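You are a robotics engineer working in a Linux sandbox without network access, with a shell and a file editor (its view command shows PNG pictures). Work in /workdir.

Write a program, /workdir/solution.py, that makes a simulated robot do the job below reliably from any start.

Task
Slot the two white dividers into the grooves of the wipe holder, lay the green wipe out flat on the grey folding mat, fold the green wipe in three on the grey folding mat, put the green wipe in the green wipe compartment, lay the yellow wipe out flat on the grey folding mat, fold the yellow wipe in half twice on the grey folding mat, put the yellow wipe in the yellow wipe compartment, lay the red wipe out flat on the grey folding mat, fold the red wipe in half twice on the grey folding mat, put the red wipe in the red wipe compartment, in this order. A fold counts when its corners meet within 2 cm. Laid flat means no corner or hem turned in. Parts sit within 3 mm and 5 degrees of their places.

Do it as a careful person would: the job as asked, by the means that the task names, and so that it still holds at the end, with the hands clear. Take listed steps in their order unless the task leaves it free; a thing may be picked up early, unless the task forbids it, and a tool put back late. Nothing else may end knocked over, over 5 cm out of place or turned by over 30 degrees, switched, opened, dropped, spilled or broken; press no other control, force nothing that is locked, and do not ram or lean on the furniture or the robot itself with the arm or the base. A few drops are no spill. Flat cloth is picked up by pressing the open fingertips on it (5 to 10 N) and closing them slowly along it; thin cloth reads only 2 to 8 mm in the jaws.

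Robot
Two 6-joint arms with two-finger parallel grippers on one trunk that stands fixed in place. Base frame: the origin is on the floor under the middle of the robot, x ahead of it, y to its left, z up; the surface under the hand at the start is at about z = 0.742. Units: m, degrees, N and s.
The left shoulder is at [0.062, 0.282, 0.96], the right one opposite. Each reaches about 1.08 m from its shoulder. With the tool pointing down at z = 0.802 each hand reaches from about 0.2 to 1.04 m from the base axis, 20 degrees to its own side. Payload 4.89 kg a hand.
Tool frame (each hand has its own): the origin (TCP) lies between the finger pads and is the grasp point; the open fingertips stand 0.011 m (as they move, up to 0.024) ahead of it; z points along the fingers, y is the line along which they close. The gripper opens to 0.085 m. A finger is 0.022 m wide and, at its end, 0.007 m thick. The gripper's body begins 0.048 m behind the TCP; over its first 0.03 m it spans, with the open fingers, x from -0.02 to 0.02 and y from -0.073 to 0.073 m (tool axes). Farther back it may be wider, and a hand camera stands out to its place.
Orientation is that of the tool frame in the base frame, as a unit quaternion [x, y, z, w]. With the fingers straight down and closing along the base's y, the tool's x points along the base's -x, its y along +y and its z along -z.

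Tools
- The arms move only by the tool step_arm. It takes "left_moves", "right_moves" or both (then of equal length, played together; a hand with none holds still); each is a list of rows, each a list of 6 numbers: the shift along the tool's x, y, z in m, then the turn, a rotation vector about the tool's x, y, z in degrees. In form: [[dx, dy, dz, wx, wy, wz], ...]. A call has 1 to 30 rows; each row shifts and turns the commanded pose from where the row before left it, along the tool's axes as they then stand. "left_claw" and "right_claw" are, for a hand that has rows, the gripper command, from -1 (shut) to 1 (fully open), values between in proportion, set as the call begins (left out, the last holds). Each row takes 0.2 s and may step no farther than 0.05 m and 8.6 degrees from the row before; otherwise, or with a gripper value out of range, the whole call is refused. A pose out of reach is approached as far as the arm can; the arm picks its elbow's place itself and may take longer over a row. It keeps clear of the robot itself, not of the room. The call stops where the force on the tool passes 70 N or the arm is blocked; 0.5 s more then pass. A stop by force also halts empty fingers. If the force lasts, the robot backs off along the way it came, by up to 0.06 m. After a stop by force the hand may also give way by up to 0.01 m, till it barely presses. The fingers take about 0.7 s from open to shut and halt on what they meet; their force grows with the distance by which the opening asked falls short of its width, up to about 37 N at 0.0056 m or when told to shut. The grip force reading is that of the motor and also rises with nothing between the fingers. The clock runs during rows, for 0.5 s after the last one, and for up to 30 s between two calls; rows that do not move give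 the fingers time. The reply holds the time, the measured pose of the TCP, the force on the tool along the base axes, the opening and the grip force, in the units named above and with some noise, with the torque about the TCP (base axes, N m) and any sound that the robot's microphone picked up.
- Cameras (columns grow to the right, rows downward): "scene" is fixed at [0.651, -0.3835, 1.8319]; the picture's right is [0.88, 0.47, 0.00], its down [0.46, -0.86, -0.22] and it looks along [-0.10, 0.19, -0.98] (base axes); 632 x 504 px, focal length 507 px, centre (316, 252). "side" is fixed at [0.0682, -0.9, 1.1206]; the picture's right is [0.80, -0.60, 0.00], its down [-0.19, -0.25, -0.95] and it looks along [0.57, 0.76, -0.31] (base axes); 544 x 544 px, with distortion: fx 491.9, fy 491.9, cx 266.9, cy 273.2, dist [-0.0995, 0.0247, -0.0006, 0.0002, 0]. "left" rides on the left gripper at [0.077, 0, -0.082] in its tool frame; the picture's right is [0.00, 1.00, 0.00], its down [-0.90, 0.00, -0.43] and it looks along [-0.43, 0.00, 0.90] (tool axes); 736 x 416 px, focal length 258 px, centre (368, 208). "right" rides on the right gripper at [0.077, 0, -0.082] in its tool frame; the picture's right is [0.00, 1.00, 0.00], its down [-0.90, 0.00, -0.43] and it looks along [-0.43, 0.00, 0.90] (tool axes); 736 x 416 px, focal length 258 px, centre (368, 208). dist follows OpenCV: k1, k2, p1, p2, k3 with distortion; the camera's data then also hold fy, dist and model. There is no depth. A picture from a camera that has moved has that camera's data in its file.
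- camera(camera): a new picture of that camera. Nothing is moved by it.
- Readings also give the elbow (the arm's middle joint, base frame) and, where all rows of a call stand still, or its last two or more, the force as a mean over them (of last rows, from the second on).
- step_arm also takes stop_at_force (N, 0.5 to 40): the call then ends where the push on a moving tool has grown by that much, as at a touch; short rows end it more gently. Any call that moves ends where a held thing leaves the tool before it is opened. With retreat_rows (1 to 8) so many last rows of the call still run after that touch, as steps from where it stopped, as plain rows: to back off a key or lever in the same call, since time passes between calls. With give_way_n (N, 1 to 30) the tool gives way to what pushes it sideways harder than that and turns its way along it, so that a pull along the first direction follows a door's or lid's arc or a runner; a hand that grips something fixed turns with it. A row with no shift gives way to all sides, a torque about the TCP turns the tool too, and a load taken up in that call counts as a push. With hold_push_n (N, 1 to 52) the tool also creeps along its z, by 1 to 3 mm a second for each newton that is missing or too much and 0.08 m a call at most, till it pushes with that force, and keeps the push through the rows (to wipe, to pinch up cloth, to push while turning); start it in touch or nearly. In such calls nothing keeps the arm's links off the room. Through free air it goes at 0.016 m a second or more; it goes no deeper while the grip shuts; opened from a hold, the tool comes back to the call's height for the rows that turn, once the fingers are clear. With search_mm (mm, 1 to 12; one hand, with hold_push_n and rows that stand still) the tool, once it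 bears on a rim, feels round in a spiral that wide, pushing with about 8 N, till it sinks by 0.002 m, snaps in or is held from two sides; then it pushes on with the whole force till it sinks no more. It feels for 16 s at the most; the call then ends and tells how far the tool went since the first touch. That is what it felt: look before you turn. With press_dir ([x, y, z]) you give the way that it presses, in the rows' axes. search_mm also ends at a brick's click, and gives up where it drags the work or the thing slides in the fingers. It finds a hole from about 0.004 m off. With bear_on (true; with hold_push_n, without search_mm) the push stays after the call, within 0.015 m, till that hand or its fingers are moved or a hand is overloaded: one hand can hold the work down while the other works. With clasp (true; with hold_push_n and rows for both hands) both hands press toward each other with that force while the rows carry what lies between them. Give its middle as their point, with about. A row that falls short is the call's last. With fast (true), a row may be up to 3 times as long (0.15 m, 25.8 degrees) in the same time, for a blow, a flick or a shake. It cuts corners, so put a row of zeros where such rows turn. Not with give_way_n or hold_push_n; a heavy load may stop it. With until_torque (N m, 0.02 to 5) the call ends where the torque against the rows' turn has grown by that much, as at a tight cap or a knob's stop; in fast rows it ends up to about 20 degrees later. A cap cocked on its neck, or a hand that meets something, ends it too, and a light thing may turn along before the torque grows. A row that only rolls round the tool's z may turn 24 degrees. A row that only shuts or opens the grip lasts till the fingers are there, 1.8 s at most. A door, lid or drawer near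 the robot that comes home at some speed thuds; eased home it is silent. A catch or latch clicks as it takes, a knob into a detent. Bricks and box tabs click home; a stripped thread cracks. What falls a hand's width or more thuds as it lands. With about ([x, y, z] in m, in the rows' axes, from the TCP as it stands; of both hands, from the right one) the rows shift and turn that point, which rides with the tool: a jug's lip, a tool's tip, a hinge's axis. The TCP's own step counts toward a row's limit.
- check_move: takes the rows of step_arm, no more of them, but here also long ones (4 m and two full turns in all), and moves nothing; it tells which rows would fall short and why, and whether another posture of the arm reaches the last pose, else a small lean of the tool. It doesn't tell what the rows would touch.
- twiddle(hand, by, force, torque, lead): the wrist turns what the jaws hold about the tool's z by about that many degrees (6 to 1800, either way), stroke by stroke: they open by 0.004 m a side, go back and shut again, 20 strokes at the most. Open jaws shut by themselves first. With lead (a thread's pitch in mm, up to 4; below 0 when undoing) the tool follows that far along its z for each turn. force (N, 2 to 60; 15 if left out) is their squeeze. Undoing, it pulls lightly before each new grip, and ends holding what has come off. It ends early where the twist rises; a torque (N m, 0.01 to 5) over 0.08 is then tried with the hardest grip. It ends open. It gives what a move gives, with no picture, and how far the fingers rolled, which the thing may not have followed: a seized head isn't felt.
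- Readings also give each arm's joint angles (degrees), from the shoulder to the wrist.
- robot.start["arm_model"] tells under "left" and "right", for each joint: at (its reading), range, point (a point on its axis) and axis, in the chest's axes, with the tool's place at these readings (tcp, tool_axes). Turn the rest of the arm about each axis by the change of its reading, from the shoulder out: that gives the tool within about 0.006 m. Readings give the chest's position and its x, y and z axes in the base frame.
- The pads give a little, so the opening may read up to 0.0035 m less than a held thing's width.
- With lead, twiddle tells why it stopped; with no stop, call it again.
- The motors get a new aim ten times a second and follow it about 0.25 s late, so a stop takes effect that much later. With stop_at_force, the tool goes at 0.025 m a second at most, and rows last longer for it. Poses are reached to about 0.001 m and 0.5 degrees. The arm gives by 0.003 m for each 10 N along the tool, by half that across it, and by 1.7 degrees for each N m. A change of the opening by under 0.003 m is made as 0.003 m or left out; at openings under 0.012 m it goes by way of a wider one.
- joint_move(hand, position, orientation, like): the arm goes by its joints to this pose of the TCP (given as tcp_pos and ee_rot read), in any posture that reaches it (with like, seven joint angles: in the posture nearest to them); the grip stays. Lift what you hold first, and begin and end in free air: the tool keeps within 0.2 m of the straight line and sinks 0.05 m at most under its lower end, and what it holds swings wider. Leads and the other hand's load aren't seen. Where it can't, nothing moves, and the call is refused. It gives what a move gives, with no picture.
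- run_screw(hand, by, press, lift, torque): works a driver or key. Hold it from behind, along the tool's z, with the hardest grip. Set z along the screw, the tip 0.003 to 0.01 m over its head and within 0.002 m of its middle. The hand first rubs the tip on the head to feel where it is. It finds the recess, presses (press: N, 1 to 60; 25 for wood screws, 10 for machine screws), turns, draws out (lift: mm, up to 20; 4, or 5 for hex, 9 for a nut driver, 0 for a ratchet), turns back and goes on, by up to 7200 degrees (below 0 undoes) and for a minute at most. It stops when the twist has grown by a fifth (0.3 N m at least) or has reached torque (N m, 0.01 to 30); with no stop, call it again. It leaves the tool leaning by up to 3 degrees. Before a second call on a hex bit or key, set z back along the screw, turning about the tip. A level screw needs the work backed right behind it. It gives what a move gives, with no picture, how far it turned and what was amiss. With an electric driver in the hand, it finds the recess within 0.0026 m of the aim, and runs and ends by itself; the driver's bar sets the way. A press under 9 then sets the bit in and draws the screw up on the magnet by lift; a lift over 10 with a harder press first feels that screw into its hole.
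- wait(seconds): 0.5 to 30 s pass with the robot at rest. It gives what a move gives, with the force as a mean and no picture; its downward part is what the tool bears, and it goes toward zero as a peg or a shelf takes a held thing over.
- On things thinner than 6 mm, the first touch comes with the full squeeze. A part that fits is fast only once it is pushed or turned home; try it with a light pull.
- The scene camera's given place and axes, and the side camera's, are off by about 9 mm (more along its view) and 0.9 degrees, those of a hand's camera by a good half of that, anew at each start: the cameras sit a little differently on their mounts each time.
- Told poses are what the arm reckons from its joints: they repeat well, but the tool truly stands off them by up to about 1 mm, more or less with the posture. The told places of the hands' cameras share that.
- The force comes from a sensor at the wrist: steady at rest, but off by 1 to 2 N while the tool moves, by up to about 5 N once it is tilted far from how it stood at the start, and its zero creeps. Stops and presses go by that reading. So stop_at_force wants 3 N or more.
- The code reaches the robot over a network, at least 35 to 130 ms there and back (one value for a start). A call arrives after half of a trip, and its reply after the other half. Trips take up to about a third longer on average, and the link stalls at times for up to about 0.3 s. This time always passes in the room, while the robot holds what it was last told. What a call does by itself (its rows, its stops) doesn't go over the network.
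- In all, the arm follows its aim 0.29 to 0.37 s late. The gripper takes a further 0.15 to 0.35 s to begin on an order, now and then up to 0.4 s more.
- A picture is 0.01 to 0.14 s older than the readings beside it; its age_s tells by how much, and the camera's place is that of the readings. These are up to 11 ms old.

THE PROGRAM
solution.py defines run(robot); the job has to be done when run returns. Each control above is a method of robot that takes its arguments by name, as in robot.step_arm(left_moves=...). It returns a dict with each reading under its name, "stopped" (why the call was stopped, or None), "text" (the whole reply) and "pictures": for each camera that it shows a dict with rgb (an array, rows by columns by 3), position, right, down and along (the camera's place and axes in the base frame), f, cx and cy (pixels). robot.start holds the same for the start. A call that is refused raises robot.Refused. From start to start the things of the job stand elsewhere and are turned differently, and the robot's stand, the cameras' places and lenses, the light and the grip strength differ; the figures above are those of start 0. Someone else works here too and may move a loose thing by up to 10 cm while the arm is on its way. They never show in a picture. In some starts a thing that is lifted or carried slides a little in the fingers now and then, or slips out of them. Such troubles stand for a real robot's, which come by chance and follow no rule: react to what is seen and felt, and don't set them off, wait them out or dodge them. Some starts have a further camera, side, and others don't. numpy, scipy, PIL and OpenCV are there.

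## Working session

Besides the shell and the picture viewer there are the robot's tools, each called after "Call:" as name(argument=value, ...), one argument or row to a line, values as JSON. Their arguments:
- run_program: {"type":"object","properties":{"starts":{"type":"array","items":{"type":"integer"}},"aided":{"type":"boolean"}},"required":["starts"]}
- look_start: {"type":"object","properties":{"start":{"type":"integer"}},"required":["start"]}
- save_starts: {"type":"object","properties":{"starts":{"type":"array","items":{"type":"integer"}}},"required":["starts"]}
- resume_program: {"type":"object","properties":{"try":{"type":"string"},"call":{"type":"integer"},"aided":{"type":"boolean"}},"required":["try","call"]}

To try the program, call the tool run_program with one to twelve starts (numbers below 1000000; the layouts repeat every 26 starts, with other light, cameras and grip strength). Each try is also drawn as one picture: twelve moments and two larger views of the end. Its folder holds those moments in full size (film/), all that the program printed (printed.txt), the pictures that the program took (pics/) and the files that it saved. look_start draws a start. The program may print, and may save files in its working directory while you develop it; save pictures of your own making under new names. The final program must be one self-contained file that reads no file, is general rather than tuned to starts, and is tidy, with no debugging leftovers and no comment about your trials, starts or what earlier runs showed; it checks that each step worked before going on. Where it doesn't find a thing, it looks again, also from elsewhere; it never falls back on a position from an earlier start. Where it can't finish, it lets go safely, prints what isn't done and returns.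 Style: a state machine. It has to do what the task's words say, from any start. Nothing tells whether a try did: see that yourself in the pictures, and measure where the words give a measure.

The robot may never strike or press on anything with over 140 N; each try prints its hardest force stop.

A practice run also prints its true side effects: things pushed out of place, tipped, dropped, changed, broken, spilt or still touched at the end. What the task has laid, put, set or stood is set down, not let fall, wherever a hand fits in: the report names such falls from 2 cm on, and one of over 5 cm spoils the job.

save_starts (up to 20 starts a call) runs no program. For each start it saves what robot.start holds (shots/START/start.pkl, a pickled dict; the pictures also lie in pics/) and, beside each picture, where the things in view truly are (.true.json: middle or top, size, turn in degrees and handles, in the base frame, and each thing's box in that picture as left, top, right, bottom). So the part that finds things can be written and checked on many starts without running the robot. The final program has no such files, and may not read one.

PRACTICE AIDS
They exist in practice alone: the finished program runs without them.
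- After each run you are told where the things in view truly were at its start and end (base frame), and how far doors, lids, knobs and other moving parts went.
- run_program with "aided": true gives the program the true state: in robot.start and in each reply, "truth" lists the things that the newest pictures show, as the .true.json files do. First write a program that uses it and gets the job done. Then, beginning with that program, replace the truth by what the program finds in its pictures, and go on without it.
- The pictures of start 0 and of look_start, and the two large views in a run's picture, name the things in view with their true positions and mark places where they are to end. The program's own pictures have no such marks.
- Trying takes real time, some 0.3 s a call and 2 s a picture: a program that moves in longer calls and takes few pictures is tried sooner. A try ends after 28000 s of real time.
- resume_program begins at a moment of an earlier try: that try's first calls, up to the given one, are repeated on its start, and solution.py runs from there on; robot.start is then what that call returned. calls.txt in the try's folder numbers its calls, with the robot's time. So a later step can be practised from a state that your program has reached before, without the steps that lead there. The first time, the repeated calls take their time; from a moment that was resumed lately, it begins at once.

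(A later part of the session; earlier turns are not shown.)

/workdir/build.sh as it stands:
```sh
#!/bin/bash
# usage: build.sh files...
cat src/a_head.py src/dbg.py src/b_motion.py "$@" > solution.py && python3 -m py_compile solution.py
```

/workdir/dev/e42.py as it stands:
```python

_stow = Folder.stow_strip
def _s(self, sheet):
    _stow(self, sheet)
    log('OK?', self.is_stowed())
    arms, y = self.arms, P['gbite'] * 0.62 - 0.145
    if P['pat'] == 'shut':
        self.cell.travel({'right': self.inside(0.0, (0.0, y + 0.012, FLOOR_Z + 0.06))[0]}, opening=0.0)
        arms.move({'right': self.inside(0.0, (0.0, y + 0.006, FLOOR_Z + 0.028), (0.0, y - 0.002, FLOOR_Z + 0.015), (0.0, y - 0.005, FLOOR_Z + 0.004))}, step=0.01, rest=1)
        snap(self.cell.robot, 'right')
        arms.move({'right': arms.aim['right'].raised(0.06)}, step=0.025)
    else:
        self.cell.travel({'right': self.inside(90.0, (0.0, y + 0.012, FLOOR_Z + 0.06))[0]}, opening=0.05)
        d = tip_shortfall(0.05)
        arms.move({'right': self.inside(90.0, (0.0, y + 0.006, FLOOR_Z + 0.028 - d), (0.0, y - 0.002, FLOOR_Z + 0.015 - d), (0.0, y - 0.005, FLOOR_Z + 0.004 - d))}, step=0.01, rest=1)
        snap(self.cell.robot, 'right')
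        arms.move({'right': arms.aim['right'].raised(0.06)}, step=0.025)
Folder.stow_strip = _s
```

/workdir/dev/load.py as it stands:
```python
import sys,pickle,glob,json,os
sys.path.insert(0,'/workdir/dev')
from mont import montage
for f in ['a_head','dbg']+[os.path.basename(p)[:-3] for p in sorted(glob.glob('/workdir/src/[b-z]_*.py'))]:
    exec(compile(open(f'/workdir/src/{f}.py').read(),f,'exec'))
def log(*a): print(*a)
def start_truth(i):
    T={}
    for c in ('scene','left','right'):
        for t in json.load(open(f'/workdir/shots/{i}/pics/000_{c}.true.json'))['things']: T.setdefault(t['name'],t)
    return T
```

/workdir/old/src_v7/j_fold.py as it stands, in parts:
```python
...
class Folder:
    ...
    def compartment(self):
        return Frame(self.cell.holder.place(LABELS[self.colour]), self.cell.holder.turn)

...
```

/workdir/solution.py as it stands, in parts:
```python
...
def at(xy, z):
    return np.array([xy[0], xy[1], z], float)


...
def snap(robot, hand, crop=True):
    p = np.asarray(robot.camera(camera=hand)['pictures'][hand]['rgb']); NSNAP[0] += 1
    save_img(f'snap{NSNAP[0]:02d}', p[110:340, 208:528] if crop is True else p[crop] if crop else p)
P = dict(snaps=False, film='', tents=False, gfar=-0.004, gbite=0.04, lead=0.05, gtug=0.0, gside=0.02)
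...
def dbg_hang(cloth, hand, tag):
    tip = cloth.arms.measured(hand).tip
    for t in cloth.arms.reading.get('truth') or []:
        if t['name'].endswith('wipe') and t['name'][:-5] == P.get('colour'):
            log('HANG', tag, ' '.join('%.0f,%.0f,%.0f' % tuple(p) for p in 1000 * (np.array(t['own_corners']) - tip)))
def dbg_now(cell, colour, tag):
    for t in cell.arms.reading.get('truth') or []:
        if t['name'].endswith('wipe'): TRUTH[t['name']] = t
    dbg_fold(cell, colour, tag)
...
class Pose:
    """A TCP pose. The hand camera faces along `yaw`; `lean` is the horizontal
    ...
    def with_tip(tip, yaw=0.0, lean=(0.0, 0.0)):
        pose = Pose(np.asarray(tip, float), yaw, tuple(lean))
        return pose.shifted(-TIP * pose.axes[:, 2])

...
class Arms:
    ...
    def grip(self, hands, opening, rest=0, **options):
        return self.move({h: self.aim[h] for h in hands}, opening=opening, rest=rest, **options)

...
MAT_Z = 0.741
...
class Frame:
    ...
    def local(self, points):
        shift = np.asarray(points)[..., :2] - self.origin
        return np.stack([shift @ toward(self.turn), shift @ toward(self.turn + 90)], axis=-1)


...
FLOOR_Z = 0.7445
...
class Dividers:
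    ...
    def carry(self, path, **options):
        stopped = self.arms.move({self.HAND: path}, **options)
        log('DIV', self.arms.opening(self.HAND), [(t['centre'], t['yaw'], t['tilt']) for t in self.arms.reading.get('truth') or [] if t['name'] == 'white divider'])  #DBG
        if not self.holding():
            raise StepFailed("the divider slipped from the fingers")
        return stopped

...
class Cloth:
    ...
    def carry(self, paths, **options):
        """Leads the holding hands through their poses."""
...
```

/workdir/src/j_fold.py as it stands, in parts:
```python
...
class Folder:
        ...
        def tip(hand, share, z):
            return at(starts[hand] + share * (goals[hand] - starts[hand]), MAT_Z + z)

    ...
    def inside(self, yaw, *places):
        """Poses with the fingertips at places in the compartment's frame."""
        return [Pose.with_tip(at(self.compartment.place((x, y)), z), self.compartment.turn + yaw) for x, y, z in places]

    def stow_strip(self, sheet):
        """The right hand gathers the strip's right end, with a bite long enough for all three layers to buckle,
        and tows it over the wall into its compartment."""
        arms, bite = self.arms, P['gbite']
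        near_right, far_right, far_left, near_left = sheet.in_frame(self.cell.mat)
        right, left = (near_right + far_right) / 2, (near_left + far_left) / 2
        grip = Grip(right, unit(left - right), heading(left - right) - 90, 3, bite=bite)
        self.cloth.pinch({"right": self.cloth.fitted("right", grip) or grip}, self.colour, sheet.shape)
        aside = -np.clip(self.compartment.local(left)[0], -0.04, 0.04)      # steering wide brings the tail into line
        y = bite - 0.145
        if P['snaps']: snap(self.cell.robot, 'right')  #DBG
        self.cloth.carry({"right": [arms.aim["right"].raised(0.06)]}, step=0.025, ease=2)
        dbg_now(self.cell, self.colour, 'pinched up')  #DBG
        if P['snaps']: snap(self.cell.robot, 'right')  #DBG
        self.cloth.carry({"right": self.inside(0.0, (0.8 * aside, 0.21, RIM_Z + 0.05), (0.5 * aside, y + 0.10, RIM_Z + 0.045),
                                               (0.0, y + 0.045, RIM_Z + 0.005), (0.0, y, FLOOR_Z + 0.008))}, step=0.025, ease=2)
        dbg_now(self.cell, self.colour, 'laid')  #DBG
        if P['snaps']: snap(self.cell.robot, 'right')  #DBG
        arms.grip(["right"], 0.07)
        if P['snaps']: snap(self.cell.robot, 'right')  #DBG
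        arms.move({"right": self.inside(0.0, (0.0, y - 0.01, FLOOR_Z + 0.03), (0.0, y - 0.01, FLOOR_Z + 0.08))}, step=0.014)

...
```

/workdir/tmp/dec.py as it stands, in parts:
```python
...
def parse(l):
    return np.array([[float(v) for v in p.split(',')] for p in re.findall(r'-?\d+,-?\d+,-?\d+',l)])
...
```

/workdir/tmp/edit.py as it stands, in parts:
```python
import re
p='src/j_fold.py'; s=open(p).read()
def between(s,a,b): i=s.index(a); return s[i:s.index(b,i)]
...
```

Call:
run_program(
  starts=[25,22,8,2,10,19,0,3,5,7,18,24],
  aided=true,
)

```text
start 25: the program ran to its end; ended at 209 s after 130 calls; force stops 0; side effects: none; picture: runs/128_start25/film.png
truly, at the start (base frame, m): white divider middle [0.801, -0.415, 0.78], turned -90.0 degrees; white divider middle [0.845, -0.415, 0.78], turned -90.0 degrees; green wipe middle [0.884, -0.012, 0.754], its own corners [[0.921, 0.024, 0.741], [0.871, 0.094, 0.754], [0.845, -0.086, 0.741], [0.919, -0.132, 0.743]], 34% lying open; grey folding mat top [0.588, -0.055, 0.741], turned -90.0 degrees; green wipe compartment top [0.694, -0.423, 0.744], turned -90.0 degrees; yellow wipe middle [0.515, 0.273, 0.758], its own corners [[0.486, 0.245, 0.741], [0.527, 0.172, 0.756], [0.548, 0.354, 0.741], [0.473, 0.37, 0.742]], 26% lying open; yellow wipe compartment top [0.532, -0.337, 0.744], turned -90.0 degrees; red wipe middle [0.769, 0.358, 0.755], its own corners [[0.744, 0.371, 0.741], [0.663, 0.355, 0.746], [0.847, 0.315, 0.741], [0.867, 0.367, 0.741]], 34% lying open; red wipe compartment top [0.532, -0.509, 0.744], turned -90.0 degrees
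truly, at the end (base frame, m): white divider middle [0.801, -0.415, 0.78], turned -90.0 degrees; white divider middle [0.845, -0.415, 0.78], turned -90.0 degrees; green wipe middle [0.62, 0.064, 0.753], its own corners [[0.678, -0.007, 0.754], [0.713, 0.106, 0.742], [0.539, 0.022, 0.747], [0.561, -0.059, 0.752]], 36% lying open; grey folding mat top [0.588, -0.055, 0.741], turned -90.0 degrees; green wipe compartment top [0.694, -0.423, 0.744], turned -90.0 degrees; yellow wipe middle [0.515, 0.273, 0.758], its own corners [[0.486, 0.245, 0.741], [0.527, 0.172, 0.756], [0.548, 0.354, 0.741], [0.473, 0.37, 0.742]], 26% lying open; yellow wipe compartment top [0.532, -0.337, 0.744], turned -90.0 degrees; red wipe middle [0.769, 0.358, 0.755], its own corners [[0.744, 0.371, 0.741], [0.663, 0.355, 0.746], [0.847, 0.315, 0.741], [0.867, 0.367, 0.741]], 34% lying open; red wipe compartment top [0.532, -0.509, 0.744], turned -90.0 degrees
the green wipe does not lie well in its compartment
Not done: the green wipe

start 22: the program ran to its end; ended at 200 s after 125 calls; force stops 0; side effects: none; picture: runs/128_start22/film.png
truly, at the start (base frame, m): white divider middle [0.701, -0.365, 0.78], turned -90.0 degrees; white divider middle [0.745, -0.365, 0.78], turned -90.0 degrees; green wipe middle [0.773, 0.044, 0.754], its own corners [[0.785, 0.085, 0.741], [0.719, 0.136, 0.751], [0.746, -0.054, 0.741], [0.843, -0.058, 0.743]], 34% lying open; grey folding mat top [0.488, -0.005, 0.741], turned -90.0 degrees; green wipe compartment top [0.594, -0.373, 0.744], turned -90.0 degrees; yellow wipe middle [0.43, 0.308, 0.756], its own corners [[0.41, 0.272, 0.741], [0.478, 0.209, 0.756], [0.455, 0.411, 0.741], [0.35, 0.363, 0.742]], 28% lying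 open; yellow wipe compartment top [0.432, -0.287, 0.744], turned -90.0 degrees; red wipe middle [0.723, 0.383, 0.755], its own corners [[0.694, 0.367, 0.741], [0.645, 0.306, 0.748], [0.828, 0.4, 0.741], [0.799, 0.49, 0.742]], 35% lying open; red wipe compartment top [0.432, -0.459, 0.744], turned -90.0 degrees
truly, at the end (base frame, m): white divider middle [0.701, -0.365, 0.78], turned -90.0 degrees; white divider middle [0.745, -0.365, 0.78], turned -90.0 degrees; green wipe middle [0.596, -0.376, 0.75], its own corners [[0.648, -0.241, 0.747], [0.56, -0.248, 0.774], [0.546, -0.515, 0.745], [0.634, -0.48, 0.748]], 33% lying open; grey folding mat top [0.488, -0.005, 0.741], turned -90.0 degrees; green wipe compartment top [0.594, -0.373, 0.744], turned -90.0 degrees; yellow wipe middle [0.43, 0.308, 0.756], its own corners [[0.41, 0.272, 0.741], [0.478, 0.209, 0.756], [0.455, 0.411, 0.741], [0.35, 0.363, 0.742]], 28% lying open; yellow wipe compartment top [0.432, -0.287, 0.744], turned -90.0 degrees; red wipe middle [0.723, 0.383, 0.755], its own corners [[0.694, 0.367, 0.741], [0.645, 0.306, 0.748], [0.828, 0.4, 0.741], [0.799, 0.49, 0.742]], 35% lying open; red wipe compartment top [0.432, -0.459, 0.744], turned -90.0 degrees
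Done.

start 8: the program ran to its end; ended at 173 s after 109 calls; force stops 0; side effects: none; picture: runs/128_start8/film.png
truly, at the start (base frame, m): white divider middle [0.701, -0.315, 0.78], turned -90.0 degrees; white divider middle [0.745, -0.315, 0.78], turned -90.0 degrees; green wipe middle [0.755, 0.122, 0.756], its own corners [[0.782, 0.16, 0.741], [0.712, 0.221, 0.763], [0.699, 0.025, 0.741], [0.831, 0.019, 0.745]], 33% lying open; grey folding mat top [0.488, 0.045, 0.741], turned -90.0 degrees; green wipe compartment top [0.594, -0.323, 0.744], turned -90.0 degrees; yellow wipe middle [0.431, 0.362, 0.756], its own corners [[0.416, 0.325, 0.741], [0.477, 0.258, 0.759], [0.478, 0.458, 0.741], [0.368, 0.451, 0.741]], 34% lying open; yellow wipe compartment top [0.432, -0.237, 0.744], turned -90.0 degrees; red wipe middle [0.689, 0.459, 0.755], its own corners [[0.654, 0.463, 0.741], [0.623, 0.381, 0.756], [0.783, 0.444, 0.741], [0.747, 0.572, 0.742]], 36% lying open; red wipe compartment top [0.432, -0.409, 0.744], turned -90.0 degrees
truly, at the end (base frame, m): white divider middle [0.701, -0.315, 0.78], turned -90.0 degrees; white divider middle [0.745, -0.315, 0.78], turned -90.0 degrees; green wipe middle [0.598, -0.311, 0.748], its own corners [[0.634, -0.444, 0.745], [0.56, -0.449, 0.748], [0.564, -0.177, 0.753], [0.642, -0.169, 0.752]], 36% lying open; grey folding mat top [0.488, 0.045, 0.741], turned -90.0 degrees; green wipe compartment top [0.594, -0.323, 0.744], turned -90.0 degrees; yellow wipe middle [0.431, 0.362, 0.756], its own corners [[0.416, 0.325, 0.741], [0.477, 0.258, 0.759], [0.478, 0.458, 0.741], [0.368, 0.451, 0.741]], 34% lying open; yellow wipe compartment top [0.432, -0.237, 0.744], turned -90.0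 degrees; red wipe middle [0.689, 0.459, 0.755], its own corners [[0.654, 0.463, 0.741], [0.623, 0.381, 0.756], [0.783, 0.444, 0.741], [0.747, 0.572, 0.742]], 36% lying open; red wipe compartment top [0.432, -0.409, 0.744], turned -90.0 degrees
Done.

start 2: the program ran to its end; ended at 187 s after 109 calls; force stops 0; side effects: none; picture: runs/128_start2/film.png
truly, at the start (base frame, m): white divider middle [0.751, -0.465, 0.78], turned -90.0 degrees; white divider middle [0.795, -0.465, 0.78], turned -90.0 degrees; green wipe middle [0.819, -0.05, 0.757], its own corners [[0.842, -0.022, 0.741], [0.789, 0.05, 0.756], [0.741, -0.131, 0.741], [0.886, -0.163, 0.742]], 36% lying open; grey folding mat top [0.538, -0.105, 0.741], turned -90.0 degrees; green wipe compartment top [0.644, -0.473, 0.744], turned -90.0 degrees; yellow wipe middle [0.497, 0.294, 0.757], its own corners [[0.483, 0.26, 0.741], [0.556, 0.209, 0.759], [0.536, 0.397, 0.741], [0.422, 0.389, 0.744]], 30% lying open; yellow wipe compartment top [0.482, -0.387, 0.744], turned -90.0 degrees; red wipe middle [0.749, 0.25, 0.756], its own corners [[0.721, 0.272, 0.741], [0.647, 0.233, 0.752], [0.825, 0.172, 0.741], [0.873, 0.306, 0.744]], 35% lying open; red wipe compartment top [0.482, -0.559, 0.744], turned -90.0 degrees
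truly, at the end (base frame, m): white divider middle [0.751, -0.465, 0.78], turned -90.0 degrees; white divider middle [0.795, -0.465, 0.78], turned -90.0 degrees; green wipe middle [0.646, -0.469, 0.749], its own corners [[0.606, -0.609, 0.748], [0.615, -0.34, 0.759], [0.686, -0.321, 0.751], [0.683, -0.592, 0.745]], 36% lying open; grey folding mat top [0.538, -0.105, 0.741], turned -90.0 degrees; green wipe compartment top [0.644, -0.473, 0.744], turned -90.0 degrees; yellow wipe middle [0.497, 0.294, 0.757], its own corners [[0.483, 0.26, 0.741], [0.556, 0.209, 0.759], [0.536, 0.397, 0.741], [0.422, 0.389, 0.744]], 30% lying open; yellow wipe compartment top [0.482, -0.387, 0.744], turned -90.0 degrees; red wipe middle [0.749, 0.25, 0.756], its own corners [[0.721, 0.272, 0.741], [0.647, 0.233, 0.752], [0.825, 0.172, 0.741], [0.873, 0.306, 0.744]], 35% lying open; red wipe compartment top [0.482, -0.559, 0.744], turned -90.0 degrees
the green wipe does not lie well in its compartment
Not done: the green wipe

start 10: the program ran to its end; ended at 199 s after 127 calls; force stops 0; side effects: none; picture: runs/128_start10/film.png
truly, at the start (base frame, m): white divider middle [0.701, -0.315, 0.78], turned -90.0 degrees; white divider middle [0.745, -0.315, 0.78], turned -90.0 degrees; green wipe middle [0.745, 0.155, 0.755], its own corners [[0.745, 0.205, 0.741], [0.684, 0.24, 0.758], [0.688, 0.06, 0.741], [0.82, 0.063, 0.743]], 31% lying open; grey folding mat top [0.488, 0.045, 0.741], turned -90.0 degrees; green wipe compartment top [0.594, -0.323, 0.744], turned -90.0 degrees; yellow wipe middle [0.446, 0.356, 0.756], its own corners [[0.436, 0.321, 0.741], [0.494, 0.266, 0.748], [0.474, 0.457, 0.741], [0.403, 0.438, 0.741]], 33% lying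 open; yellow wipe compartment top [0.432, -0.237, 0.744], turned -90.0 degrees; red wipe middle [0.67, 0.39, 0.755], its own corners [[0.632, 0.413, 0.741], [0.57, 0.343, 0.756], [0.76, 0.35, 0.741], [0.769, 0.466, 0.742]], 33% lying open; red wipe compartment top [0.432, -0.409, 0.744], turned -90.0 degrees
truly, at the end (base frame, m): white divider middle [0.701, -0.315, 0.78], turned -90.0 degrees; white divider middle [0.745, -0.315, 0.78], turned -90.0 degrees; green wipe middle [0.598, -0.315, 0.749], its own corners [[0.652, -0.174, 0.749], [0.576, -0.193, 0.753], [0.559, -0.456, 0.745], [0.638, -0.437, 0.746]], 36% lying open; grey folding mat top [0.488, 0.045, 0.741], turned -90.0 degrees; green wipe compartment top [0.594, -0.323, 0.744], turned -90.0 degrees; yellow wipe middle [0.446, 0.356, 0.756], its own corners [[0.436, 0.321, 0.741], [0.494, 0.266, 0.748], [0.474, 0.457, 0.741], [0.403, 0.438, 0.741]], 33% lying open; yellow wipe compartment top [0.432, -0.237, 0.744], turned -90.0 degrees; red wipe middle [0.67, 0.39, 0.755], its own corners [[0.632, 0.413, 0.741], [0.57, 0.343, 0.756], [0.76, 0.35, 0.741], [0.769, 0.466, 0.742]], 33% lying open; red wipe compartment top [0.432, -0.409, 0.744], turned -90.0 degrees
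the green wipe does not lie well in its compartment
Not done: the green wipe

start 19: the program ran to its end; ended at 189 s after 114 calls; force stops 0; side effects: none; picture: runs/128_start19/film.png
truly, at the start (base frame, m): white divider middle [0.851, -0.465, 0.78], turned -90.0 degrees; white divider middle [0.895, -0.465, 0.78], turned -90.0 degrees; green wipe middle [0.969, -0.031, 0.754], its own corners [[0.974, 0.008, 0.741], [0.905, 0.052, 0.756], [0.936, -0.126, 0.741], [1.061, -0.133, 0.742]], 34% lying open; grey folding mat top [0.638, -0.105, 0.741], turned -90.0 degrees; green wipe compartment top [0.744, -0.473, 0.744], turned -90.0 degrees; yellow wipe middle [0.587, 0.192, 0.756], its own corners [[0.573, 0.159, 0.741], [0.631, 0.101, 0.753], [0.638, 0.287, 0.741], [0.495, 0.291, 0.743]], 34% lying open; yellow wipe compartment top [0.582, -0.387, 0.744], turned -90.0 degrees; red wipe middle [0.883, 0.249, 0.755], its own corners [[0.842, 0.275, 0.741], [0.783, 0.221, 0.748], [0.967, 0.188, 0.741], [0.972, 0.299, 0.741]], 37% lying open; red wipe compartment top [0.582, -0.559, 0.744], turned -90.0 degrees
truly, at the end (base frame, m): white divider middle [0.851, -0.465, 0.78], turned -90.0 degrees; white divider middle [0.895, -0.465, 0.78], turned -90.0 degrees; green wipe middle [0.741, -0.465, 0.748], its own corners [[0.804, -0.579, 0.745], [0.702, -0.601, 0.747], [0.69, -0.332, 0.756], [0.765, -0.324, 0.755]], 37% lying open; grey folding mat top [0.638, -0.105, 0.741], turned -90.0 degrees; green wipe compartment top [0.744, -0.473, 0.744], turned -90.0 degrees; yellow wipe middle [0.587, 0.192, 0.756], its own corners [[0.573, 0.159, 0.741], [0.631, 0.101, 0.753], [0.638, 0.287, 0.741], [0.495, 0.291, 0.743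]], 34% lying open; yellow wipe compartment top [0.582, -0.387, 0.744], turned -90.0 degrees; red wipe middle [0.883, 0.249, 0.755], its own corners [[0.842, 0.275, 0.741], [0.783, 0.221, 0.748], [0.967, 0.188, 0.741], [0.972, 0.299, 0.741]], 37% lying open; red wipe compartment top [0.582, -0.559, 0.744], turned -90.0 degrees
the green wipe does not lie well in its compartment
Not done: the green wipe

start 0: the program ran to its end; ended at 182 s after 122 calls; force stops 0; side effects: none; picture: runs/128_start0/film.png
truly, at the start (base frame, m): white divider middle [0.751, -0.365, 0.78], turned -90.0 degrees; white divider middle [0.795, -0.365, 0.78], turned -90.0 degrees; green wipe middle [0.797, 0.071, 0.754], its own corners [[0.825, 0.111, 0.741], [0.758, 0.168, 0.753], [0.774, -0.025, 0.741], [0.88, 0.017, 0.743]], 29% lying open; grey folding mat top [0.538, -0.005, 0.741], turned -90.0 degrees; green wipe compartment top [0.644, -0.373, 0.744], turned -90.0 degrees; yellow wipe middle [0.503, 0.321, 0.756], its own corners [[0.481, 0.269, 0.741], [0.549, 0.222, 0.754], [0.501, 0.393, 0.744], [0.45, 0.409, 0.741]], 35% lying open; yellow wipe compartment top [0.482, -0.287, 0.744], turned -90.0 degrees; red wipe middle [0.726, 0.407, 0.757], its own corners [[0.687, 0.435, 0.741], [0.633, 0.367, 0.76], [0.809, 0.396, 0.741], [0.765, 0.482, 0.743]], 26% lying open; red wipe compartment top [0.482, -0.459, 0.744], turned -90.0 degrees
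truly, at the end (base frame, m): white divider middle [0.751, -0.365, 0.78], turned -90.0 degrees; white divider middle [0.795, -0.365, 0.78], turned -90.0 degrees; green wipe middle [0.647, -0.362, 0.748], its own corners [[0.691, -0.22, 0.745], [0.615, -0.231, 0.753], [0.605, -0.498, 0.753], [0.679, -0.494, 0.746]], 36% lying open; grey folding mat top [0.538, -0.005, 0.741], turned -90.0 degrees; green wipe compartment top [0.644, -0.373, 0.744], turned -90.0 degrees; yellow wipe middle [0.503, 0.321, 0.756], its own corners [[0.481, 0.269, 0.741], [0.549, 0.222, 0.754], [0.501, 0.393, 0.744], [0.45, 0.409, 0.741]], 35% lying open; yellow wipe compartment top [0.482, -0.287, 0.744], turned -90.0 degrees; red wipe middle [0.726, 0.407, 0.757], its own corners [[0.687, 0.435, 0.741], [0.633, 0.367, 0.76], [0.809, 0.396, 0.741], [0.765, 0.482, 0.743]], 26% lying open; red wipe compartment top [0.482, -0.459, 0.744], turned -90.0 degrees
spread: the pinch did not catch the wipe
Done.

start 3: the program ran to its end; ended at 180 s after 104 calls; force stops 0; side effects: none; picture: runs/128_start3/film.png
truly, at the start (base frame, m): white divider middle [0.851, -0.365, 0.78], turned -90.0 degrees; white divider middle [0.895, -0.365, 0.78], turned -90.0 degrees; green wipe middle [0.965, 0.05, 0.755], its own corners [[0.987, 0.089, 0.741], [0.927, 0.143, 0.749], [0.958, -0.041, 0.741], [1.034, -0.049, 0.743]], 30% lying open; grey folding mat top [0.638, -0.005, 0.741], turned -90.0 degrees; green wipe compartment top [0.744, -0.373, 0.744], turned -90.0 degrees; yellow wipe middle [0.571, 0.346, 0.757], its own corners [[0.56, 0.313, 0.741], [0.637, 0.269, 0.752], [0.578, 0.431, 0.741], [0.498, 0.413, 0.741]], 34% lying open; yellow wipe compartment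 top [0.582, -0.287, 0.744], turned -90.0 degrees; red wipe middle [0.848, 0.358, 0.757], its own corners [[0.817, 0.393, 0.741], [0.754, 0.327, 0.765], [0.925, 0.272, 0.741], [0.938, 0.363, 0.741]], 29% lying open; red wipe compartment top [0.582, -0.459, 0.744], turned -90.0 degrees
truly, at the end (base frame, m): white divider middle [0.851, -0.365, 0.78], turned -90.0 degrees; white divider middle [0.895, -0.365, 0.78], turned -90.0 degrees; green wipe middle [0.629, 0.008, 0.743], its own corners [[0.765, 0.146, 0.754], [0.763, -0.125, 0.752], [0.492, -0.132, 0.747], [0.494, 0.143, 0.744]], 97% lying open; grey folding mat top [0.638, -0.005, 0.741], turned -90.0 degrees; green wipe compartment top [0.744, -0.373, 0.744], turned -90.0 degrees; yellow wipe middle [0.571, 0.346, 0.757], its own corners [[0.56, 0.313, 0.741], [0.637, 0.269, 0.752], [0.578, 0.431, 0.741], [0.498, 0.413, 0.741]], 34% lying open; yellow wipe compartment top [0.582, -0.287, 0.744], turned -90.0 degrees; red wipe middle [0.848, 0.358, 0.757], its own corners [[0.817, 0.393, 0.741], [0.754, 0.327, 0.765], [0.925, 0.272, 0.741], [0.938, 0.363, 0.741]], 29% lying open; red wipe compartment top [0.582, -0.459, 0.744], turned -90.0 degrees
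spread: the wipe slipped from the fingers
Not done: the green wipe

start 5: the program ran to its end; ended at 176 s after 111 calls; force stops 0; side effects: none; picture: runs/128_start5/film.png
truly, at the start (base frame, m): white divider middle [0.801, -0.365, 0.78], turned -90.0 degrees; white divider middle [0.845, -0.365, 0.78], turned -90.0 degrees; green wipe middle [0.883, 0.09, 0.757], its own corners [[0.896, 0.126, 0.741], [0.83, 0.182, 0.761], [0.881, -0.026, 0.75], [0.893, 0.008, 0.741]], 28% lying open; grey folding mat top [0.588, -0.005, 0.741], turned -90.0 degrees; green wipe compartment top [0.694, -0.373, 0.744], turned -90.0 degrees; yellow wipe middle [0.545, 0.321, 0.755], its own corners [[0.543, 0.292, 0.741], [0.601, 0.228, 0.755], [0.515, 0.383, 0.743], [0.524, 0.403, 0.741]], 26% lying open; yellow wipe compartment top [0.532, -0.287, 0.744], turned -90.0 degrees; red wipe middle [0.814, 0.385, 0.754], its own corners [[0.773, 0.41, 0.741], [0.715, 0.346, 0.751], [0.909, 0.335, 0.741], [0.929, 0.454, 0.743]], 33% lying open; red wipe compartment top [0.532, -0.459, 0.744], turned -90.0 degrees
truly, at the end (base frame, m): white divider middle [0.801, -0.365, 0.78], turned -90.0 degrees; white divider middle [0.845, -0.365, 0.78], turned -90.0 degrees; green wipe middle [0.692, -0.367, 0.748], its own corners [[0.739, -0.504, 0.745], [0.738, -0.23, 0.753], [0.652, -0.228, 0.75], [0.648, -0.503, 0.753]], 35% lying open; grey folding mat top [0.588, -0.005, 0.741], turned -90.0 degrees; green wipe compartment top [0.694, -0.373, 0.744], turned -90.0 degrees; yellow wipe middle [0.545, 0.321, 0.755], its own corners [[0.543, 0.292, 0.741], [0.601, 0.228, 0.755], [0.515, 0.383, 0.743], [0.524, 0.403, 0.741]], 26% lying open;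 yellow wipe compartment top [0.532, -0.287, 0.744], turned -90.0 degrees; red wipe middle [0.814, 0.385, 0.754], its own corners [[0.773, 0.41, 0.741], [0.715, 0.346, 0.751], [0.909, 0.335, 0.741], [0.929, 0.454, 0.743]], 33% lying open; red wipe compartment top [0.532, -0.459, 0.744], turned -90.0 degrees
Done.

start 7: the program ran to its end; ended at 223 s after 133 calls; force stops 0; side effects: none; picture: runs/128_start7/film.png
truly, at the start (base frame, m): white divider middle [0.851, -0.415, 0.78], turned -90.0 degrees; white divider middle [0.895, -0.415, 0.78], turned -90.0 degrees; green wipe middle [0.907, 0.023, 0.755], its own corners [[0.93, 0.065, 0.741], [0.858, 0.117, 0.767], [0.851, -0.068, 0.741], [0.956, -0.08, 0.743]], 30% lying open; grey folding mat top [0.638, -0.055, 0.741], turned -90.0 degrees; green wipe compartment top [0.744, -0.423, 0.744], turned -90.0 degrees; yellow wipe middle [0.571, 0.302, 0.757], its own corners [[0.551, 0.259, 0.741], [0.622, 0.212, 0.751], [0.58, 0.39, 0.742], [0.523, 0.387, 0.741]], 32% lying open; yellow wipe compartment top [0.582, -0.337, 0.744], turned -90.0 degrees; red wipe middle [0.816, 0.343, 0.756], its own corners [[0.774, 0.365, 0.741], [0.72, 0.298, 0.755], [0.907, 0.298, 0.741], [0.914, 0.45, 0.743]], 37% lying open; red wipe compartment top [0.582, -0.509, 0.744], turned -90.0 degrees
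truly, at the end (base frame, m): white divider middle [0.851, -0.415, 0.78], turned -90.0 degrees; white divider middle [0.895, -0.415, 0.78], turned -90.0 degrees; green wipe middle [0.745, -0.419, 0.749], its own corners [[0.689, -0.293, 0.747], [0.707, -0.536, 0.745], [0.781, -0.523, 0.745], [0.801, -0.287, 0.755]], 35% lying open; grey folding mat top [0.638, -0.055, 0.741], turned -90.0 degrees; green wipe compartment top [0.744, -0.423, 0.744], turned -90.0 degrees; yellow wipe middle [0.571, 0.302, 0.757], its own corners [[0.551, 0.259, 0.741], [0.622, 0.212, 0.751], [0.58, 0.39, 0.742], [0.523, 0.387, 0.741]], 32% lying open; yellow wipe compartment top [0.582, -0.337, 0.744], turned -90.0 degrees; red wipe middle [0.816, 0.343, 0.756], its own corners [[0.774, 0.365, 0.741], [0.72, 0.298, 0.755], [0.907, 0.298, 0.741], [0.914, 0.45, 0.743]], 37% lying open; red wipe compartment top [0.582, -0.509, 0.744], turned -90.0 degrees
the green wipe does not lie well in its compartment
Not done: the green wipe

start 18: the program ran to its end; ended at 200 s after 119 calls; force stops 0; side effects: none; picture: runs/128_start18/film.png
truly, at the start (base frame, m): white divider middle [0.751, -0.465, 0.78], turned -90.0 degrees; white divider middle [0.795, -0.465, 0.78], turned -90.0 degrees; green wipe middle [0.809, 0.014, 0.756], its own corners [[0.836, 0.064, 0.742], [0.767, 0.113, 0.759], [0.816, -0.067, 0.741], [0.795, -0.077, 0.743]], 27% lying open; grey folding mat top [0.538, -0.105, 0.741], turned -90.0 degrees; green wipe compartment top [0.644, -0.473, 0.744], turned -90.0 degrees; yellow wipe middle [0.487, 0.198, 0.756], its own corners [[0.472, 0.166, 0.741], [0.526, 0.095, 0.749], [0.508, 0.287, 0.741], [0.406, 0.308, 0.742]], 35%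 lying open; yellow wipe compartment top [0.482, -0.387, 0.744], turned -90.0 degrees; red wipe middle [0.72, 0.24, 0.755], its own corners [[0.682, 0.263, 0.741], [0.62, 0.193, 0.756], [0.81, 0.2, 0.741], [0.819, 0.316, 0.742]], 33% lying open; red wipe compartment top [0.482, -0.559, 0.744], turned -90.0 degrees
truly, at the end (base frame, m): white divider middle [0.751, -0.465, 0.78], turned -90.0 degrees; white divider middle [0.795, -0.465, 0.78], turned -90.0 degrees; green wipe middle [0.54, -0.076, 0.755], its own corners [[0.496, -0.103, 0.742], [0.386, -0.141, 0.768], [0.574, -0.108, 0.742], [0.662, 0.062, 0.757]], 46% lying open; grey folding mat top [0.538, -0.105, 0.741], turned -90.0 degrees; green wipe compartment top [0.644, -0.473, 0.744], turned -90.0 degrees; yellow wipe middle [0.487, 0.198, 0.756], its own corners [[0.472, 0.166, 0.741], [0.526, 0.095, 0.749], [0.508, 0.287, 0.741], [0.406, 0.308, 0.742]], 35% lying open; yellow wipe compartment top [0.482, -0.387, 0.744], turned -90.0 degrees; red wipe middle [0.72, 0.241, 0.755], its own corners [[0.682, 0.263, 0.741], [0.62, 0.193, 0.756], [0.81, 0.201, 0.741], [0.819, 0.316, 0.742]], 33% lying open; red wipe compartment top [0.482, -0.559, 0.744], turned -90.0 degrees
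spread: the wipe slipped from the fingers
Not done: the green wipe

start 24: the program ran to its end; ended at 224 s after 131 calls; force stops 0; side effects: none; picture: runs/128_start24/film.png
truly, at the start (base frame, m): white divider middle [0.801, -0.465, 0.78], turned -90.0 degrees; white divider middle [0.845, -0.465, 0.78], turned -90.0 degrees; green wipe middle [0.909, 0.005, 0.755], its own corners [[0.916, 0.046, 0.741], [0.874, 0.11, 0.754], [0.9, -0.082, 0.745], [0.988, -0.037, 0.743]], 29% lying open; grey folding mat top [0.588, -0.105, 0.741], turned -90.0 degrees; green wipe compartment top [0.694, -0.473, 0.744], turned -90.0 degrees; yellow wipe middle [0.526, 0.265, 0.755], its own corners [[0.499, 0.227, 0.741], [0.56, 0.16, 0.755], [0.589, 0.354, 0.741], [0.443, 0.379, 0.743]], 38% lying open; yellow wipe compartment top [0.532, -0.387, 0.744], turned -90.0 degrees; red wipe middle [0.77, 0.24, 0.755], its own corners [[0.732, 0.263, 0.741], [0.67, 0.193, 0.756], [0.86, 0.2, 0.741], [0.869, 0.316, 0.742]], 33% lying open; red wipe compartment top [0.532, -0.559, 0.744], turned -90.0 degrees
truly, at the end (base frame, m): white divider middle [0.801, -0.465, 0.78], turned -90.0 degrees; white divider middle [0.845, -0.465, 0.78], turned -90.0 degrees; green wipe middle [0.695, -0.467, 0.748], its own corners [[0.663, -0.584, 0.745], [0.727, -0.582, 0.745], [0.755, -0.332, 0.745], [0.644, -0.34, 0.75]], 36% lying open; grey folding mat top [0.588, -0.105, 0.741], turned -90.0 degrees; green wipe compartment top [0.694, -0.473, 0.744], turned -90.0 degrees; yellow wipe middle [0.526, 0.265, 0.755], its own corners [[0.499, 0.227, 0.741], [0.56, 0.16, 0.755], [0.589, 0.354, 0.741], [0.443, 0.379, 0.743]], 38% lying open; yellow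 wipe compartment top [0.532, -0.387, 0.744], turned -90.0 degrees; red wipe middle [0.77, 0.24, 0.755], its own corners [[0.732, 0.263, 0.741], [0.67, 0.193, 0.756], [0.86, 0.2, 0.741], [0.869, 0.316, 0.742]], 33% lying open; red wipe compartment top [0.532, -0.559, 0.744], turned -90.0 degrees
the green wipe does not lie well in its compartment
Not done: the green wipe
```

```bash
cd /workdir; for k in 25 10 5 8 0 18 22 19 7 2 3 24; do echo "== $k"; grep -hE "PINCH \[\('r', 3|TRUE (look1|pinched|laid|STOWED)|SIZE|FAILED|Trace" runs/128_start$k/log.txt | cut -c9-150; done; N=3 python3 dev/pick.py 128 '(look1|STOWED) g' 0.165 6 0.8 25 10 5 8 0 18 22 19 7 2 3 24
```

```text
== 25
TRUE look1 g 0.36 122,152,7 32,135,21 68,-136,13 151,-125,1 
SIZE 1 [[3.0, 3.0], [9.0, 8.0]] blunt 6 setback 6 dent [3. 1. 1. 1.]
PINCH [('r', 3, 0, 0.0076)]
TRUE pinched up g 0.32 122,152,8 32,131,22 66,-103,64 134,-104,61 
TRUE laid g 0.35 167,-216,15 58,-229,14 72,-470,17 139,-480,16 
TRUE STOWED g 0.37 167,-216,15 58,-228,13 73,-488,4 143,-488,4 
SIZE -1 [[20.0, 20.0], [-3.0, -13.0]] blunt 25 setback 12 dent [ 9. 11.  1.  4.]
TRUE STOWED g 0.37 167,-216,15 58,-228,13 73,-483,4 140,-488,4 
SIZE -1 [[20.0, 20.0], [-11.0, -5.0]] blunt 28 setback 16 dent [12.  6.  1.  4.]
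== 10
TRUE look1 g 0.36 129,149,6 55,138,7 42,-129,3 126,-129,13 
SIZE 1 [[4.0, 4.0], [5.0, 9.0]] blunt 4 setback 27 dent [0. 1. 1. 1.]
PINCH [('r', 3, 0, 0.0087)]
TRUE pinched up g 0.3 129,143,6 56,124,11 50,-103,60 118,-106,51 
TRUE laid g 0.33 165,-220,8 89,-239,13 77,-481,16 145,-482,5 
TRUE STOWED g 0.35 165,-220,8 89,-239,12 73,-491,4 149,-485,5 
SIZE -1 [[1.0, 29.0], [-17.0, -9.0]] blunt 24 setback 33 dent [7. 5. 1. 3.]
TRUE STOWED g 0.36 165,-220,8 89,-239,12 72,-502,4 151,-483,5 
SIZE -1 [[5.0, 22.0], [-13.0, 5.0]] blunt 17 setback 34 dent [3. 4. 7. 1.]
== 5
TRUE look1 g 0.35 116,-128,4 150,143,10 62,157,7 28,-113,13 
SIZE 1 [[2.0, 5.0], [6.0, 10.0]] blunt 6 setback 0 dent [1. 2. 1. 1.]
PINCH [('r', 3, 0, 0.0063)]
TRUE pinched up g 0.3 111,-100,42 149,135,10 62,150,7 42,-96,80 
TRUE laid g 0.32 134,-490,4 151,-225,12 66,-223,9 76,-481,34 
TRUE STOWED g 0.35 154,-499,4 151,-225,12 66,-223,9 65,-497,15 
SIZE -1 [[4.0, 2.0], [-5.0, -6.0]] blunt 3 setback 6 dent [1. 2. 1. 2.]
TRUE STOWED g 0.35 152,-499,4 151,-225,12 65,-223,9 61,-498,12 
SIZE -1 [[4.0, 2.0], [-2.0, -5.0]] blunt 4 setback 4 dent [0. 3. 1. 1.]
== 8
TRUE look1 g 0.36 128,-128,10 51,-122,7 55,152,8 142,150,8 
SIZE 1 [[5.0, 4.0], [4.0, 13.0]] blunt 5 setback -3 dent [2. 1. 1. 1.]
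PINCH [('r', 3, 0, 0.0064)]
TRUE pinched up g 0.29 125,-98,58 50,-87,70 58,146,5 142,146,8 
TRUE laid g 0.32 144,-476,10 71,-466,22 75,-223,12 153,-215,12 
TRUE STOWED g 0.35 148,-484,5 70,-488,13 75,-222,12 153,-214,11 
SIZE -1 [[6.0, 4.0], [-3.0, -13.0]] blunt 5 setback -3 dent [ 3.  1.  1. -0.]
TRUE STOWED g 0.36 145,-489,4 71,-494,7 75,-222,12 153,-214,11 
SIZE -1 [[7.0, 3.0], [3.0, -8.0]] blunt 8 setback -2 dent [ 5.  1.  1. -0.]
== 0
FAILED the pinch did not catch the wipe
TRUE look1 g 0.37 130,121,3 41,131,6 10,-137,6 98,-152,3 
SIZE 1 [[6.0, 4.0], [2.0, 9.0]] blunt 7 setback 10 dent [1. 1. 1. 0.]
PINCH [('r', 3, 0, 0.0057)]
TRUE pinched up g 0.31 130,118,3 40,125,4 16,-108,73 85,-125,61 
TRUE laid g 0.33 153,-213,4 77,-224,12 72,-470,23 142,-480,9 
TRUE STOWED g 0.35 153,-213,4 77,-224,12 67,-485,18 145,-485,4 
SIZE -1 [[5.0, 1.0], [-3.0, -17.0]] blunt 5 setback 27 dent [1. 2. 2. 0.]
TRUE STOWED g 0.36 154,-215,4 78,-226,12 68,-493,12 142,-489,5 
SIZE -1 [[5.0, 0.0], [5.0, -10.0]] blunt 10 setback 14 dent [4. 2. 0. 0.]
== 18
FAILED the wipe slipped from the fingers
== 22
TRUE look1 g 0.34 113,151,7 25,143,27 36,-131,4 120,-127,9 
SIZE 1 [[-2.0, 5.0], [10.0, -2.0]] blunt 6 setback -5 dent [2. 1. 1. 1.]
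PINCH [('r', 3, 0, 0.0105)]
TRUE pinched up g 0.28 114,136,6 26,128,27 58,-89,62 114,-70,65 
TRUE laid g 0.28 161,-232,6 72,-239,33 91,-466,17 148,-449,17 
TRUE STOWED g 0.32 160,-232,6 72,-239,33 79,-493,4 145,-475,7 
SIZE -1 [[2.0, -3.0], [-38.0, -23.0]] blunt 10 setback -5 dent [5. 1. 1. 4.]
TRUE STOWED g 0.33 160,-236,6 72,-243,33 58,-510,4 146,-475,7 
SIZE -1 [[2.0, -3.0], [-23.0, -9.0]] blunt 5 setback -5 dent [4. 1. 2. 4.]
== 19
TRUE look1 g 0.36 111,-129,9 20,-107,22 59,161,10 139,145,12 
SIZE 1 [[9.0, 2.0], [12.0, 4.0]] blunt 11 setback -0 dent [3. 1. 0. 2.]
PINCH [('r', 3, 0, 0.004)]
TRUE pinched up g 0.28 113,-72,65 33,-70,90 59,159,10 138,141,13 
TRUE laid g 0.3 151,-451,18 71,-455,43 51,-223,15 126,-217,15 
TRUE STOWED g 0.35 161,-480,5 62,-480,31 51,-223,15 126,-217,14 
SIZE -1 [[-1.0, 10.0], [-8.0, -20.0]] blunt 9 setback -5 dent [1. 3. 2. 1.]
TRUE STOWED g 0.37 165,-475,4 63,-497,6 51,-228,15 126,-220,14 
SIZE -1 [[42.0, 15.0], [-12.0, -2.0]] blunt 40 setback 4 dent [ 2.  3. 31. 20.]
== 7
TRUE look1 g 0.36 19,148,26 35,-124,11 118,-123,11 107,151,8 
SIZE 1 [[5.0, 7.0], [9.0, 2.0]] blunt 6 setback 2 dent [4. 1. 1. 2.]
PINCH [('r', 3, 0, 0.0055)]
TRUE pinched up g 0.28 17,136,26 43,-84,64 102,-82,60 106,144,11 
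TRUE laid g 0.33 52,-234,6 77,-465,18 133,-467,14 164,-229,14 
TRUE STOWED g 0.35 52,-234,6 75,-487,6 138,-478,4 164,-229,14 
SIZE -1 [[24.0, 27.0], [-36.0, -21.0]] blunt 25 setback 22 dent [2. 9. 6. 3.]
TRUE STOWED g 0.35 52,-238,6 70,-481,4 144,-468,4 164,-232,14 
SIZE -1 [[27.0, 26.0], [-35.0, -13.0]] blunt 26 setback 22 dent [ 2. 10.  7.  3.]
== 2
TRUE look1 g 0.35 40,-132,17 31,144,16 117,151,3 125,-127,9 
SIZE 1 [[6.0, 2.0], [13.0, 3.0]] blunt 7 setback 2 dent [1. 2. 1. 1.]
PINCH [('r', 3, 0, 0.0064)]
TRUE pinched up g 0.28 46,-88,66 37,130,16 117,142,1 116,-74,73 
TRUE laid g 0.29 79,-463,22 77,-234,18 148,-215,10 149,-448,25 
TRUE STOWED g 0.34 70,-489,11 77,-234,18 148,-215,10 152,-478,4 
SIZE -1 [[8.0, 26.0], [-18.0, -18.0]] blunt 30 setback 30 dent [ 3. 12.  9.  2.]
TRUE STOWED g 0.36 68,-503,7 77,-234,18 148,-215,10 145,-486,4 
SIZE -1 [[9.0, 26.0], [-2.0, 3.0]] blunt 36 setback 14 dent [ 2. 22. 10.  2.]
== 3
FAILED the wipe slipped from the fingers
== 24
TRUE look1 g 0.36 39,-134,9 130,-122,1 111,150,1 17,137,18 
SIZE 1 [[4.0, 7.0], [10.0, 7.0]] blunt 9 setback 4 dent [1. 1. 1. 2.]
PINCH [('r', 3, 0, 0.0068)]
TRUE pinched up g 0.29 53,-92,68 119,-77,57 112,140,1 17,123,18 
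TRUE laid g 0.32 81,-462,21 148,-457,9 166,-226,4 55,-235,10 
TRUE STOWED g 0.34 75,-477,4 147,-469,4 166,-226,4 55,-234,9 
SIZE -1 [[17.0, 26.0], [-27.0, -29.0]] blunt 24 setback 27 dent [1. 7. 5. 1.]
TRUE STOWED g 0.36 74,-478,4 138,-476,4 166,-226,4 55,-234,9 
SIZE -1 [[13.0, 28.0], [-24.0, -5.0]] blunt 30 setback 8 dent [ 2. 13.  3.  1.]
```

View /workdir/tmp/v.png

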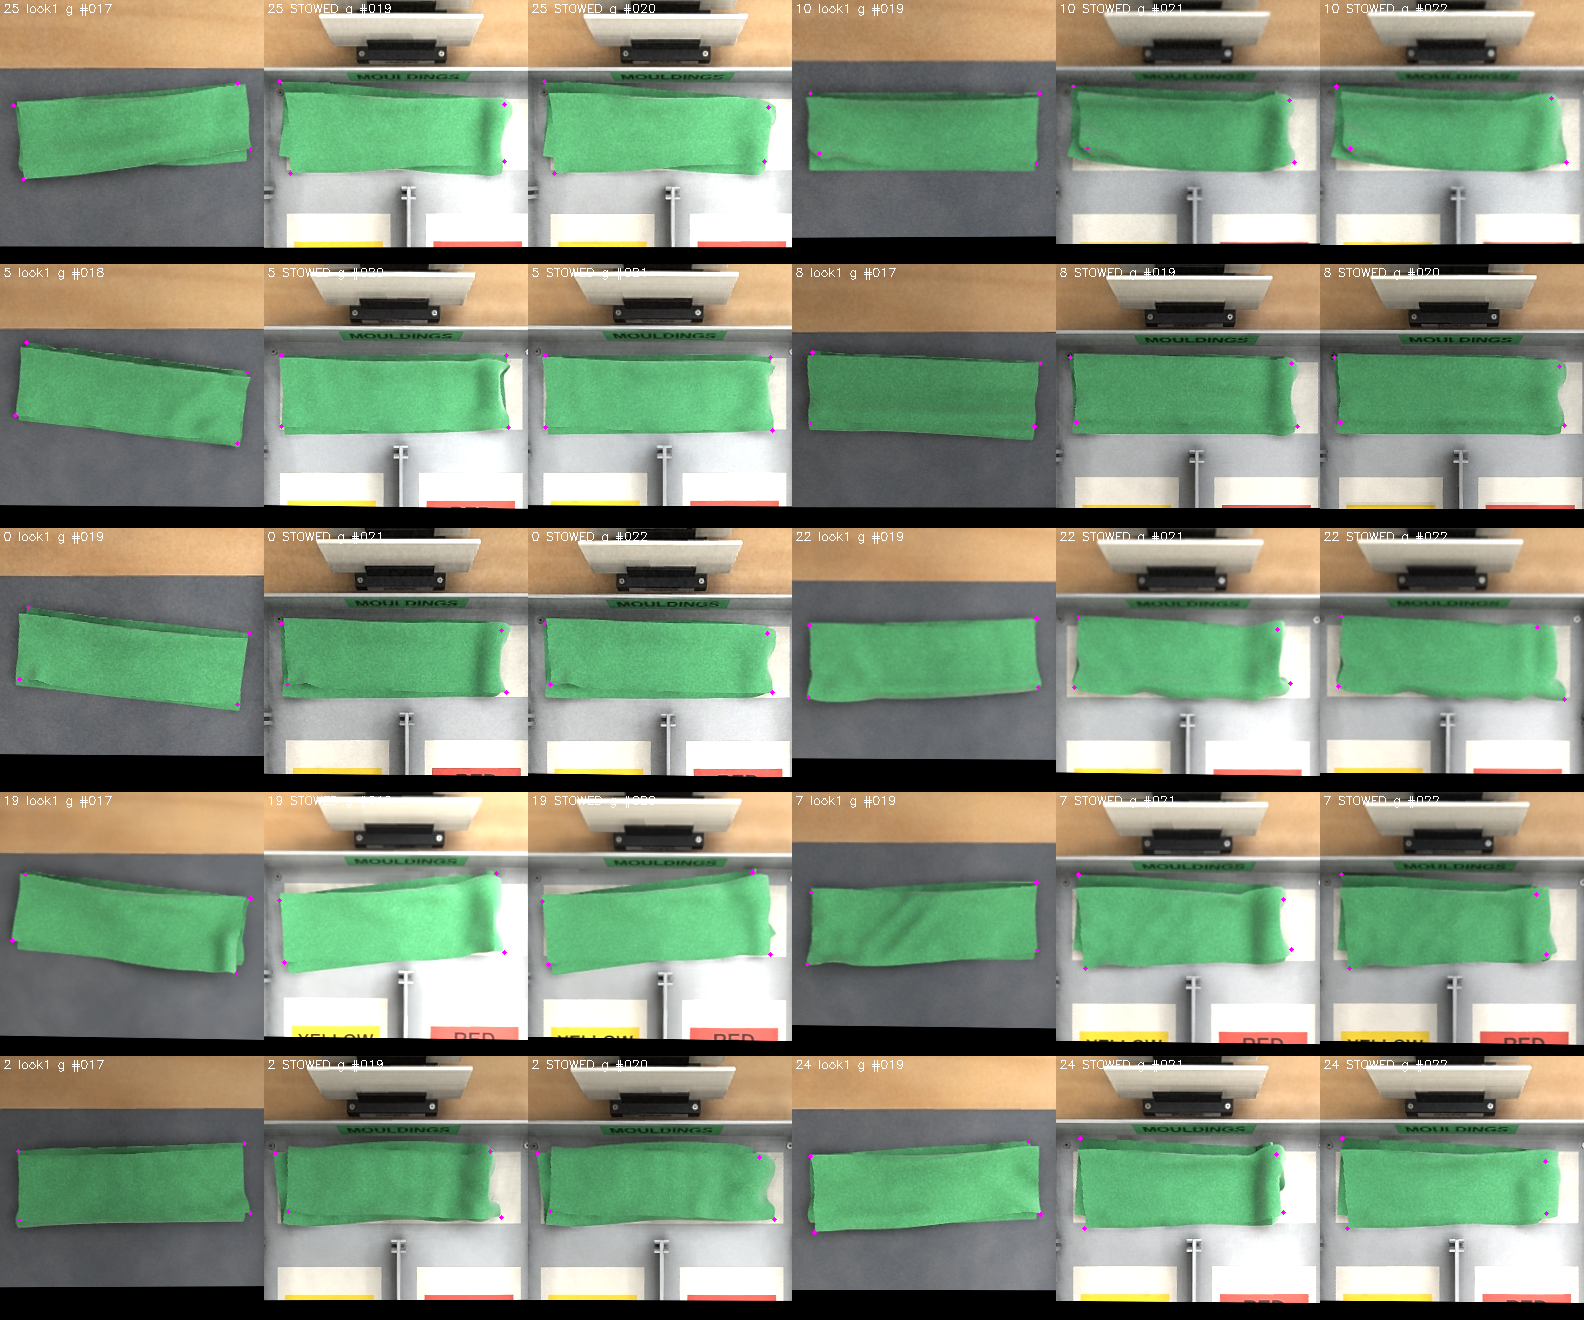

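```bash
cd /workdir; python3 - <<'E'
p='src/j_fold.py'; s=open(p).read()
a=s.index('        aside = -np.clip(self.compartment.local(left)[0]'); b=s.index("        dbg_now(self.cell, self.colour, 'laid')  #DBG\n        if P['snaps']: snap(self.cell.robot, 'right')  #DBG\n        arms.grip([\"right\"], 0.07)")
s=s[:a]+'''        y, here = bite - 0.145, arms.aim["right"]
        hung = Pose.with_tip(at(here.tip[:2] + 0.10 * grip.inward, MAT_Z + P['hang']), here.yaw)
        self.cloth.carry({"right": [hung] + self.inside(0.0, (0.0, P['from'], MAT_Z + P['hang']))}, step=0.03, ease=4)
        dbg_hang(self.cloth, 'right', 'hung')  #DBG
        if P['snaps']: snap(self.cell.robot, 'right', None)  #DBG
        self.cloth.carry({"right": self.inside(0.0, *[(0.0, b, FLOOR_Z + z) for b, z in P['lay']], (0.0, y, FLOOR_Z + 0.008))}, step=0.02, ease=3)
'''+s[b:]
open(p,'w').write(s)
E
cat > dev/plan.py <<'E'
V = [{'hang': 0.235, 'from': 0.24, 'lay': [(0.12, 0.225), (0.05, 0.19), (-0.04, 0.09)]},
     {'hang': 0.28, 'from': 0.135, 'lay': [(0.135, 0.24), (0.10, 0.21), (0.05, 0.18), (-0.035, 0.085)]}]
PLAN = {k: (['green'], dict(until=160, lenient=True, snaps=True, gfar=0.003, gbite=0.055, pat='open', **V[i % 2])) for i, k in enumerate((25, 22, 8, 2, 10, 19, 0, 3, 5, 7, 1, 24))}
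E
./build.sh src/[c-k]_*.py dev/plan.py dev/one.py dev/e42.py; python3 -c "import ast;ast.parse(open('solution.py').read())"
```

```text
(no output)
```

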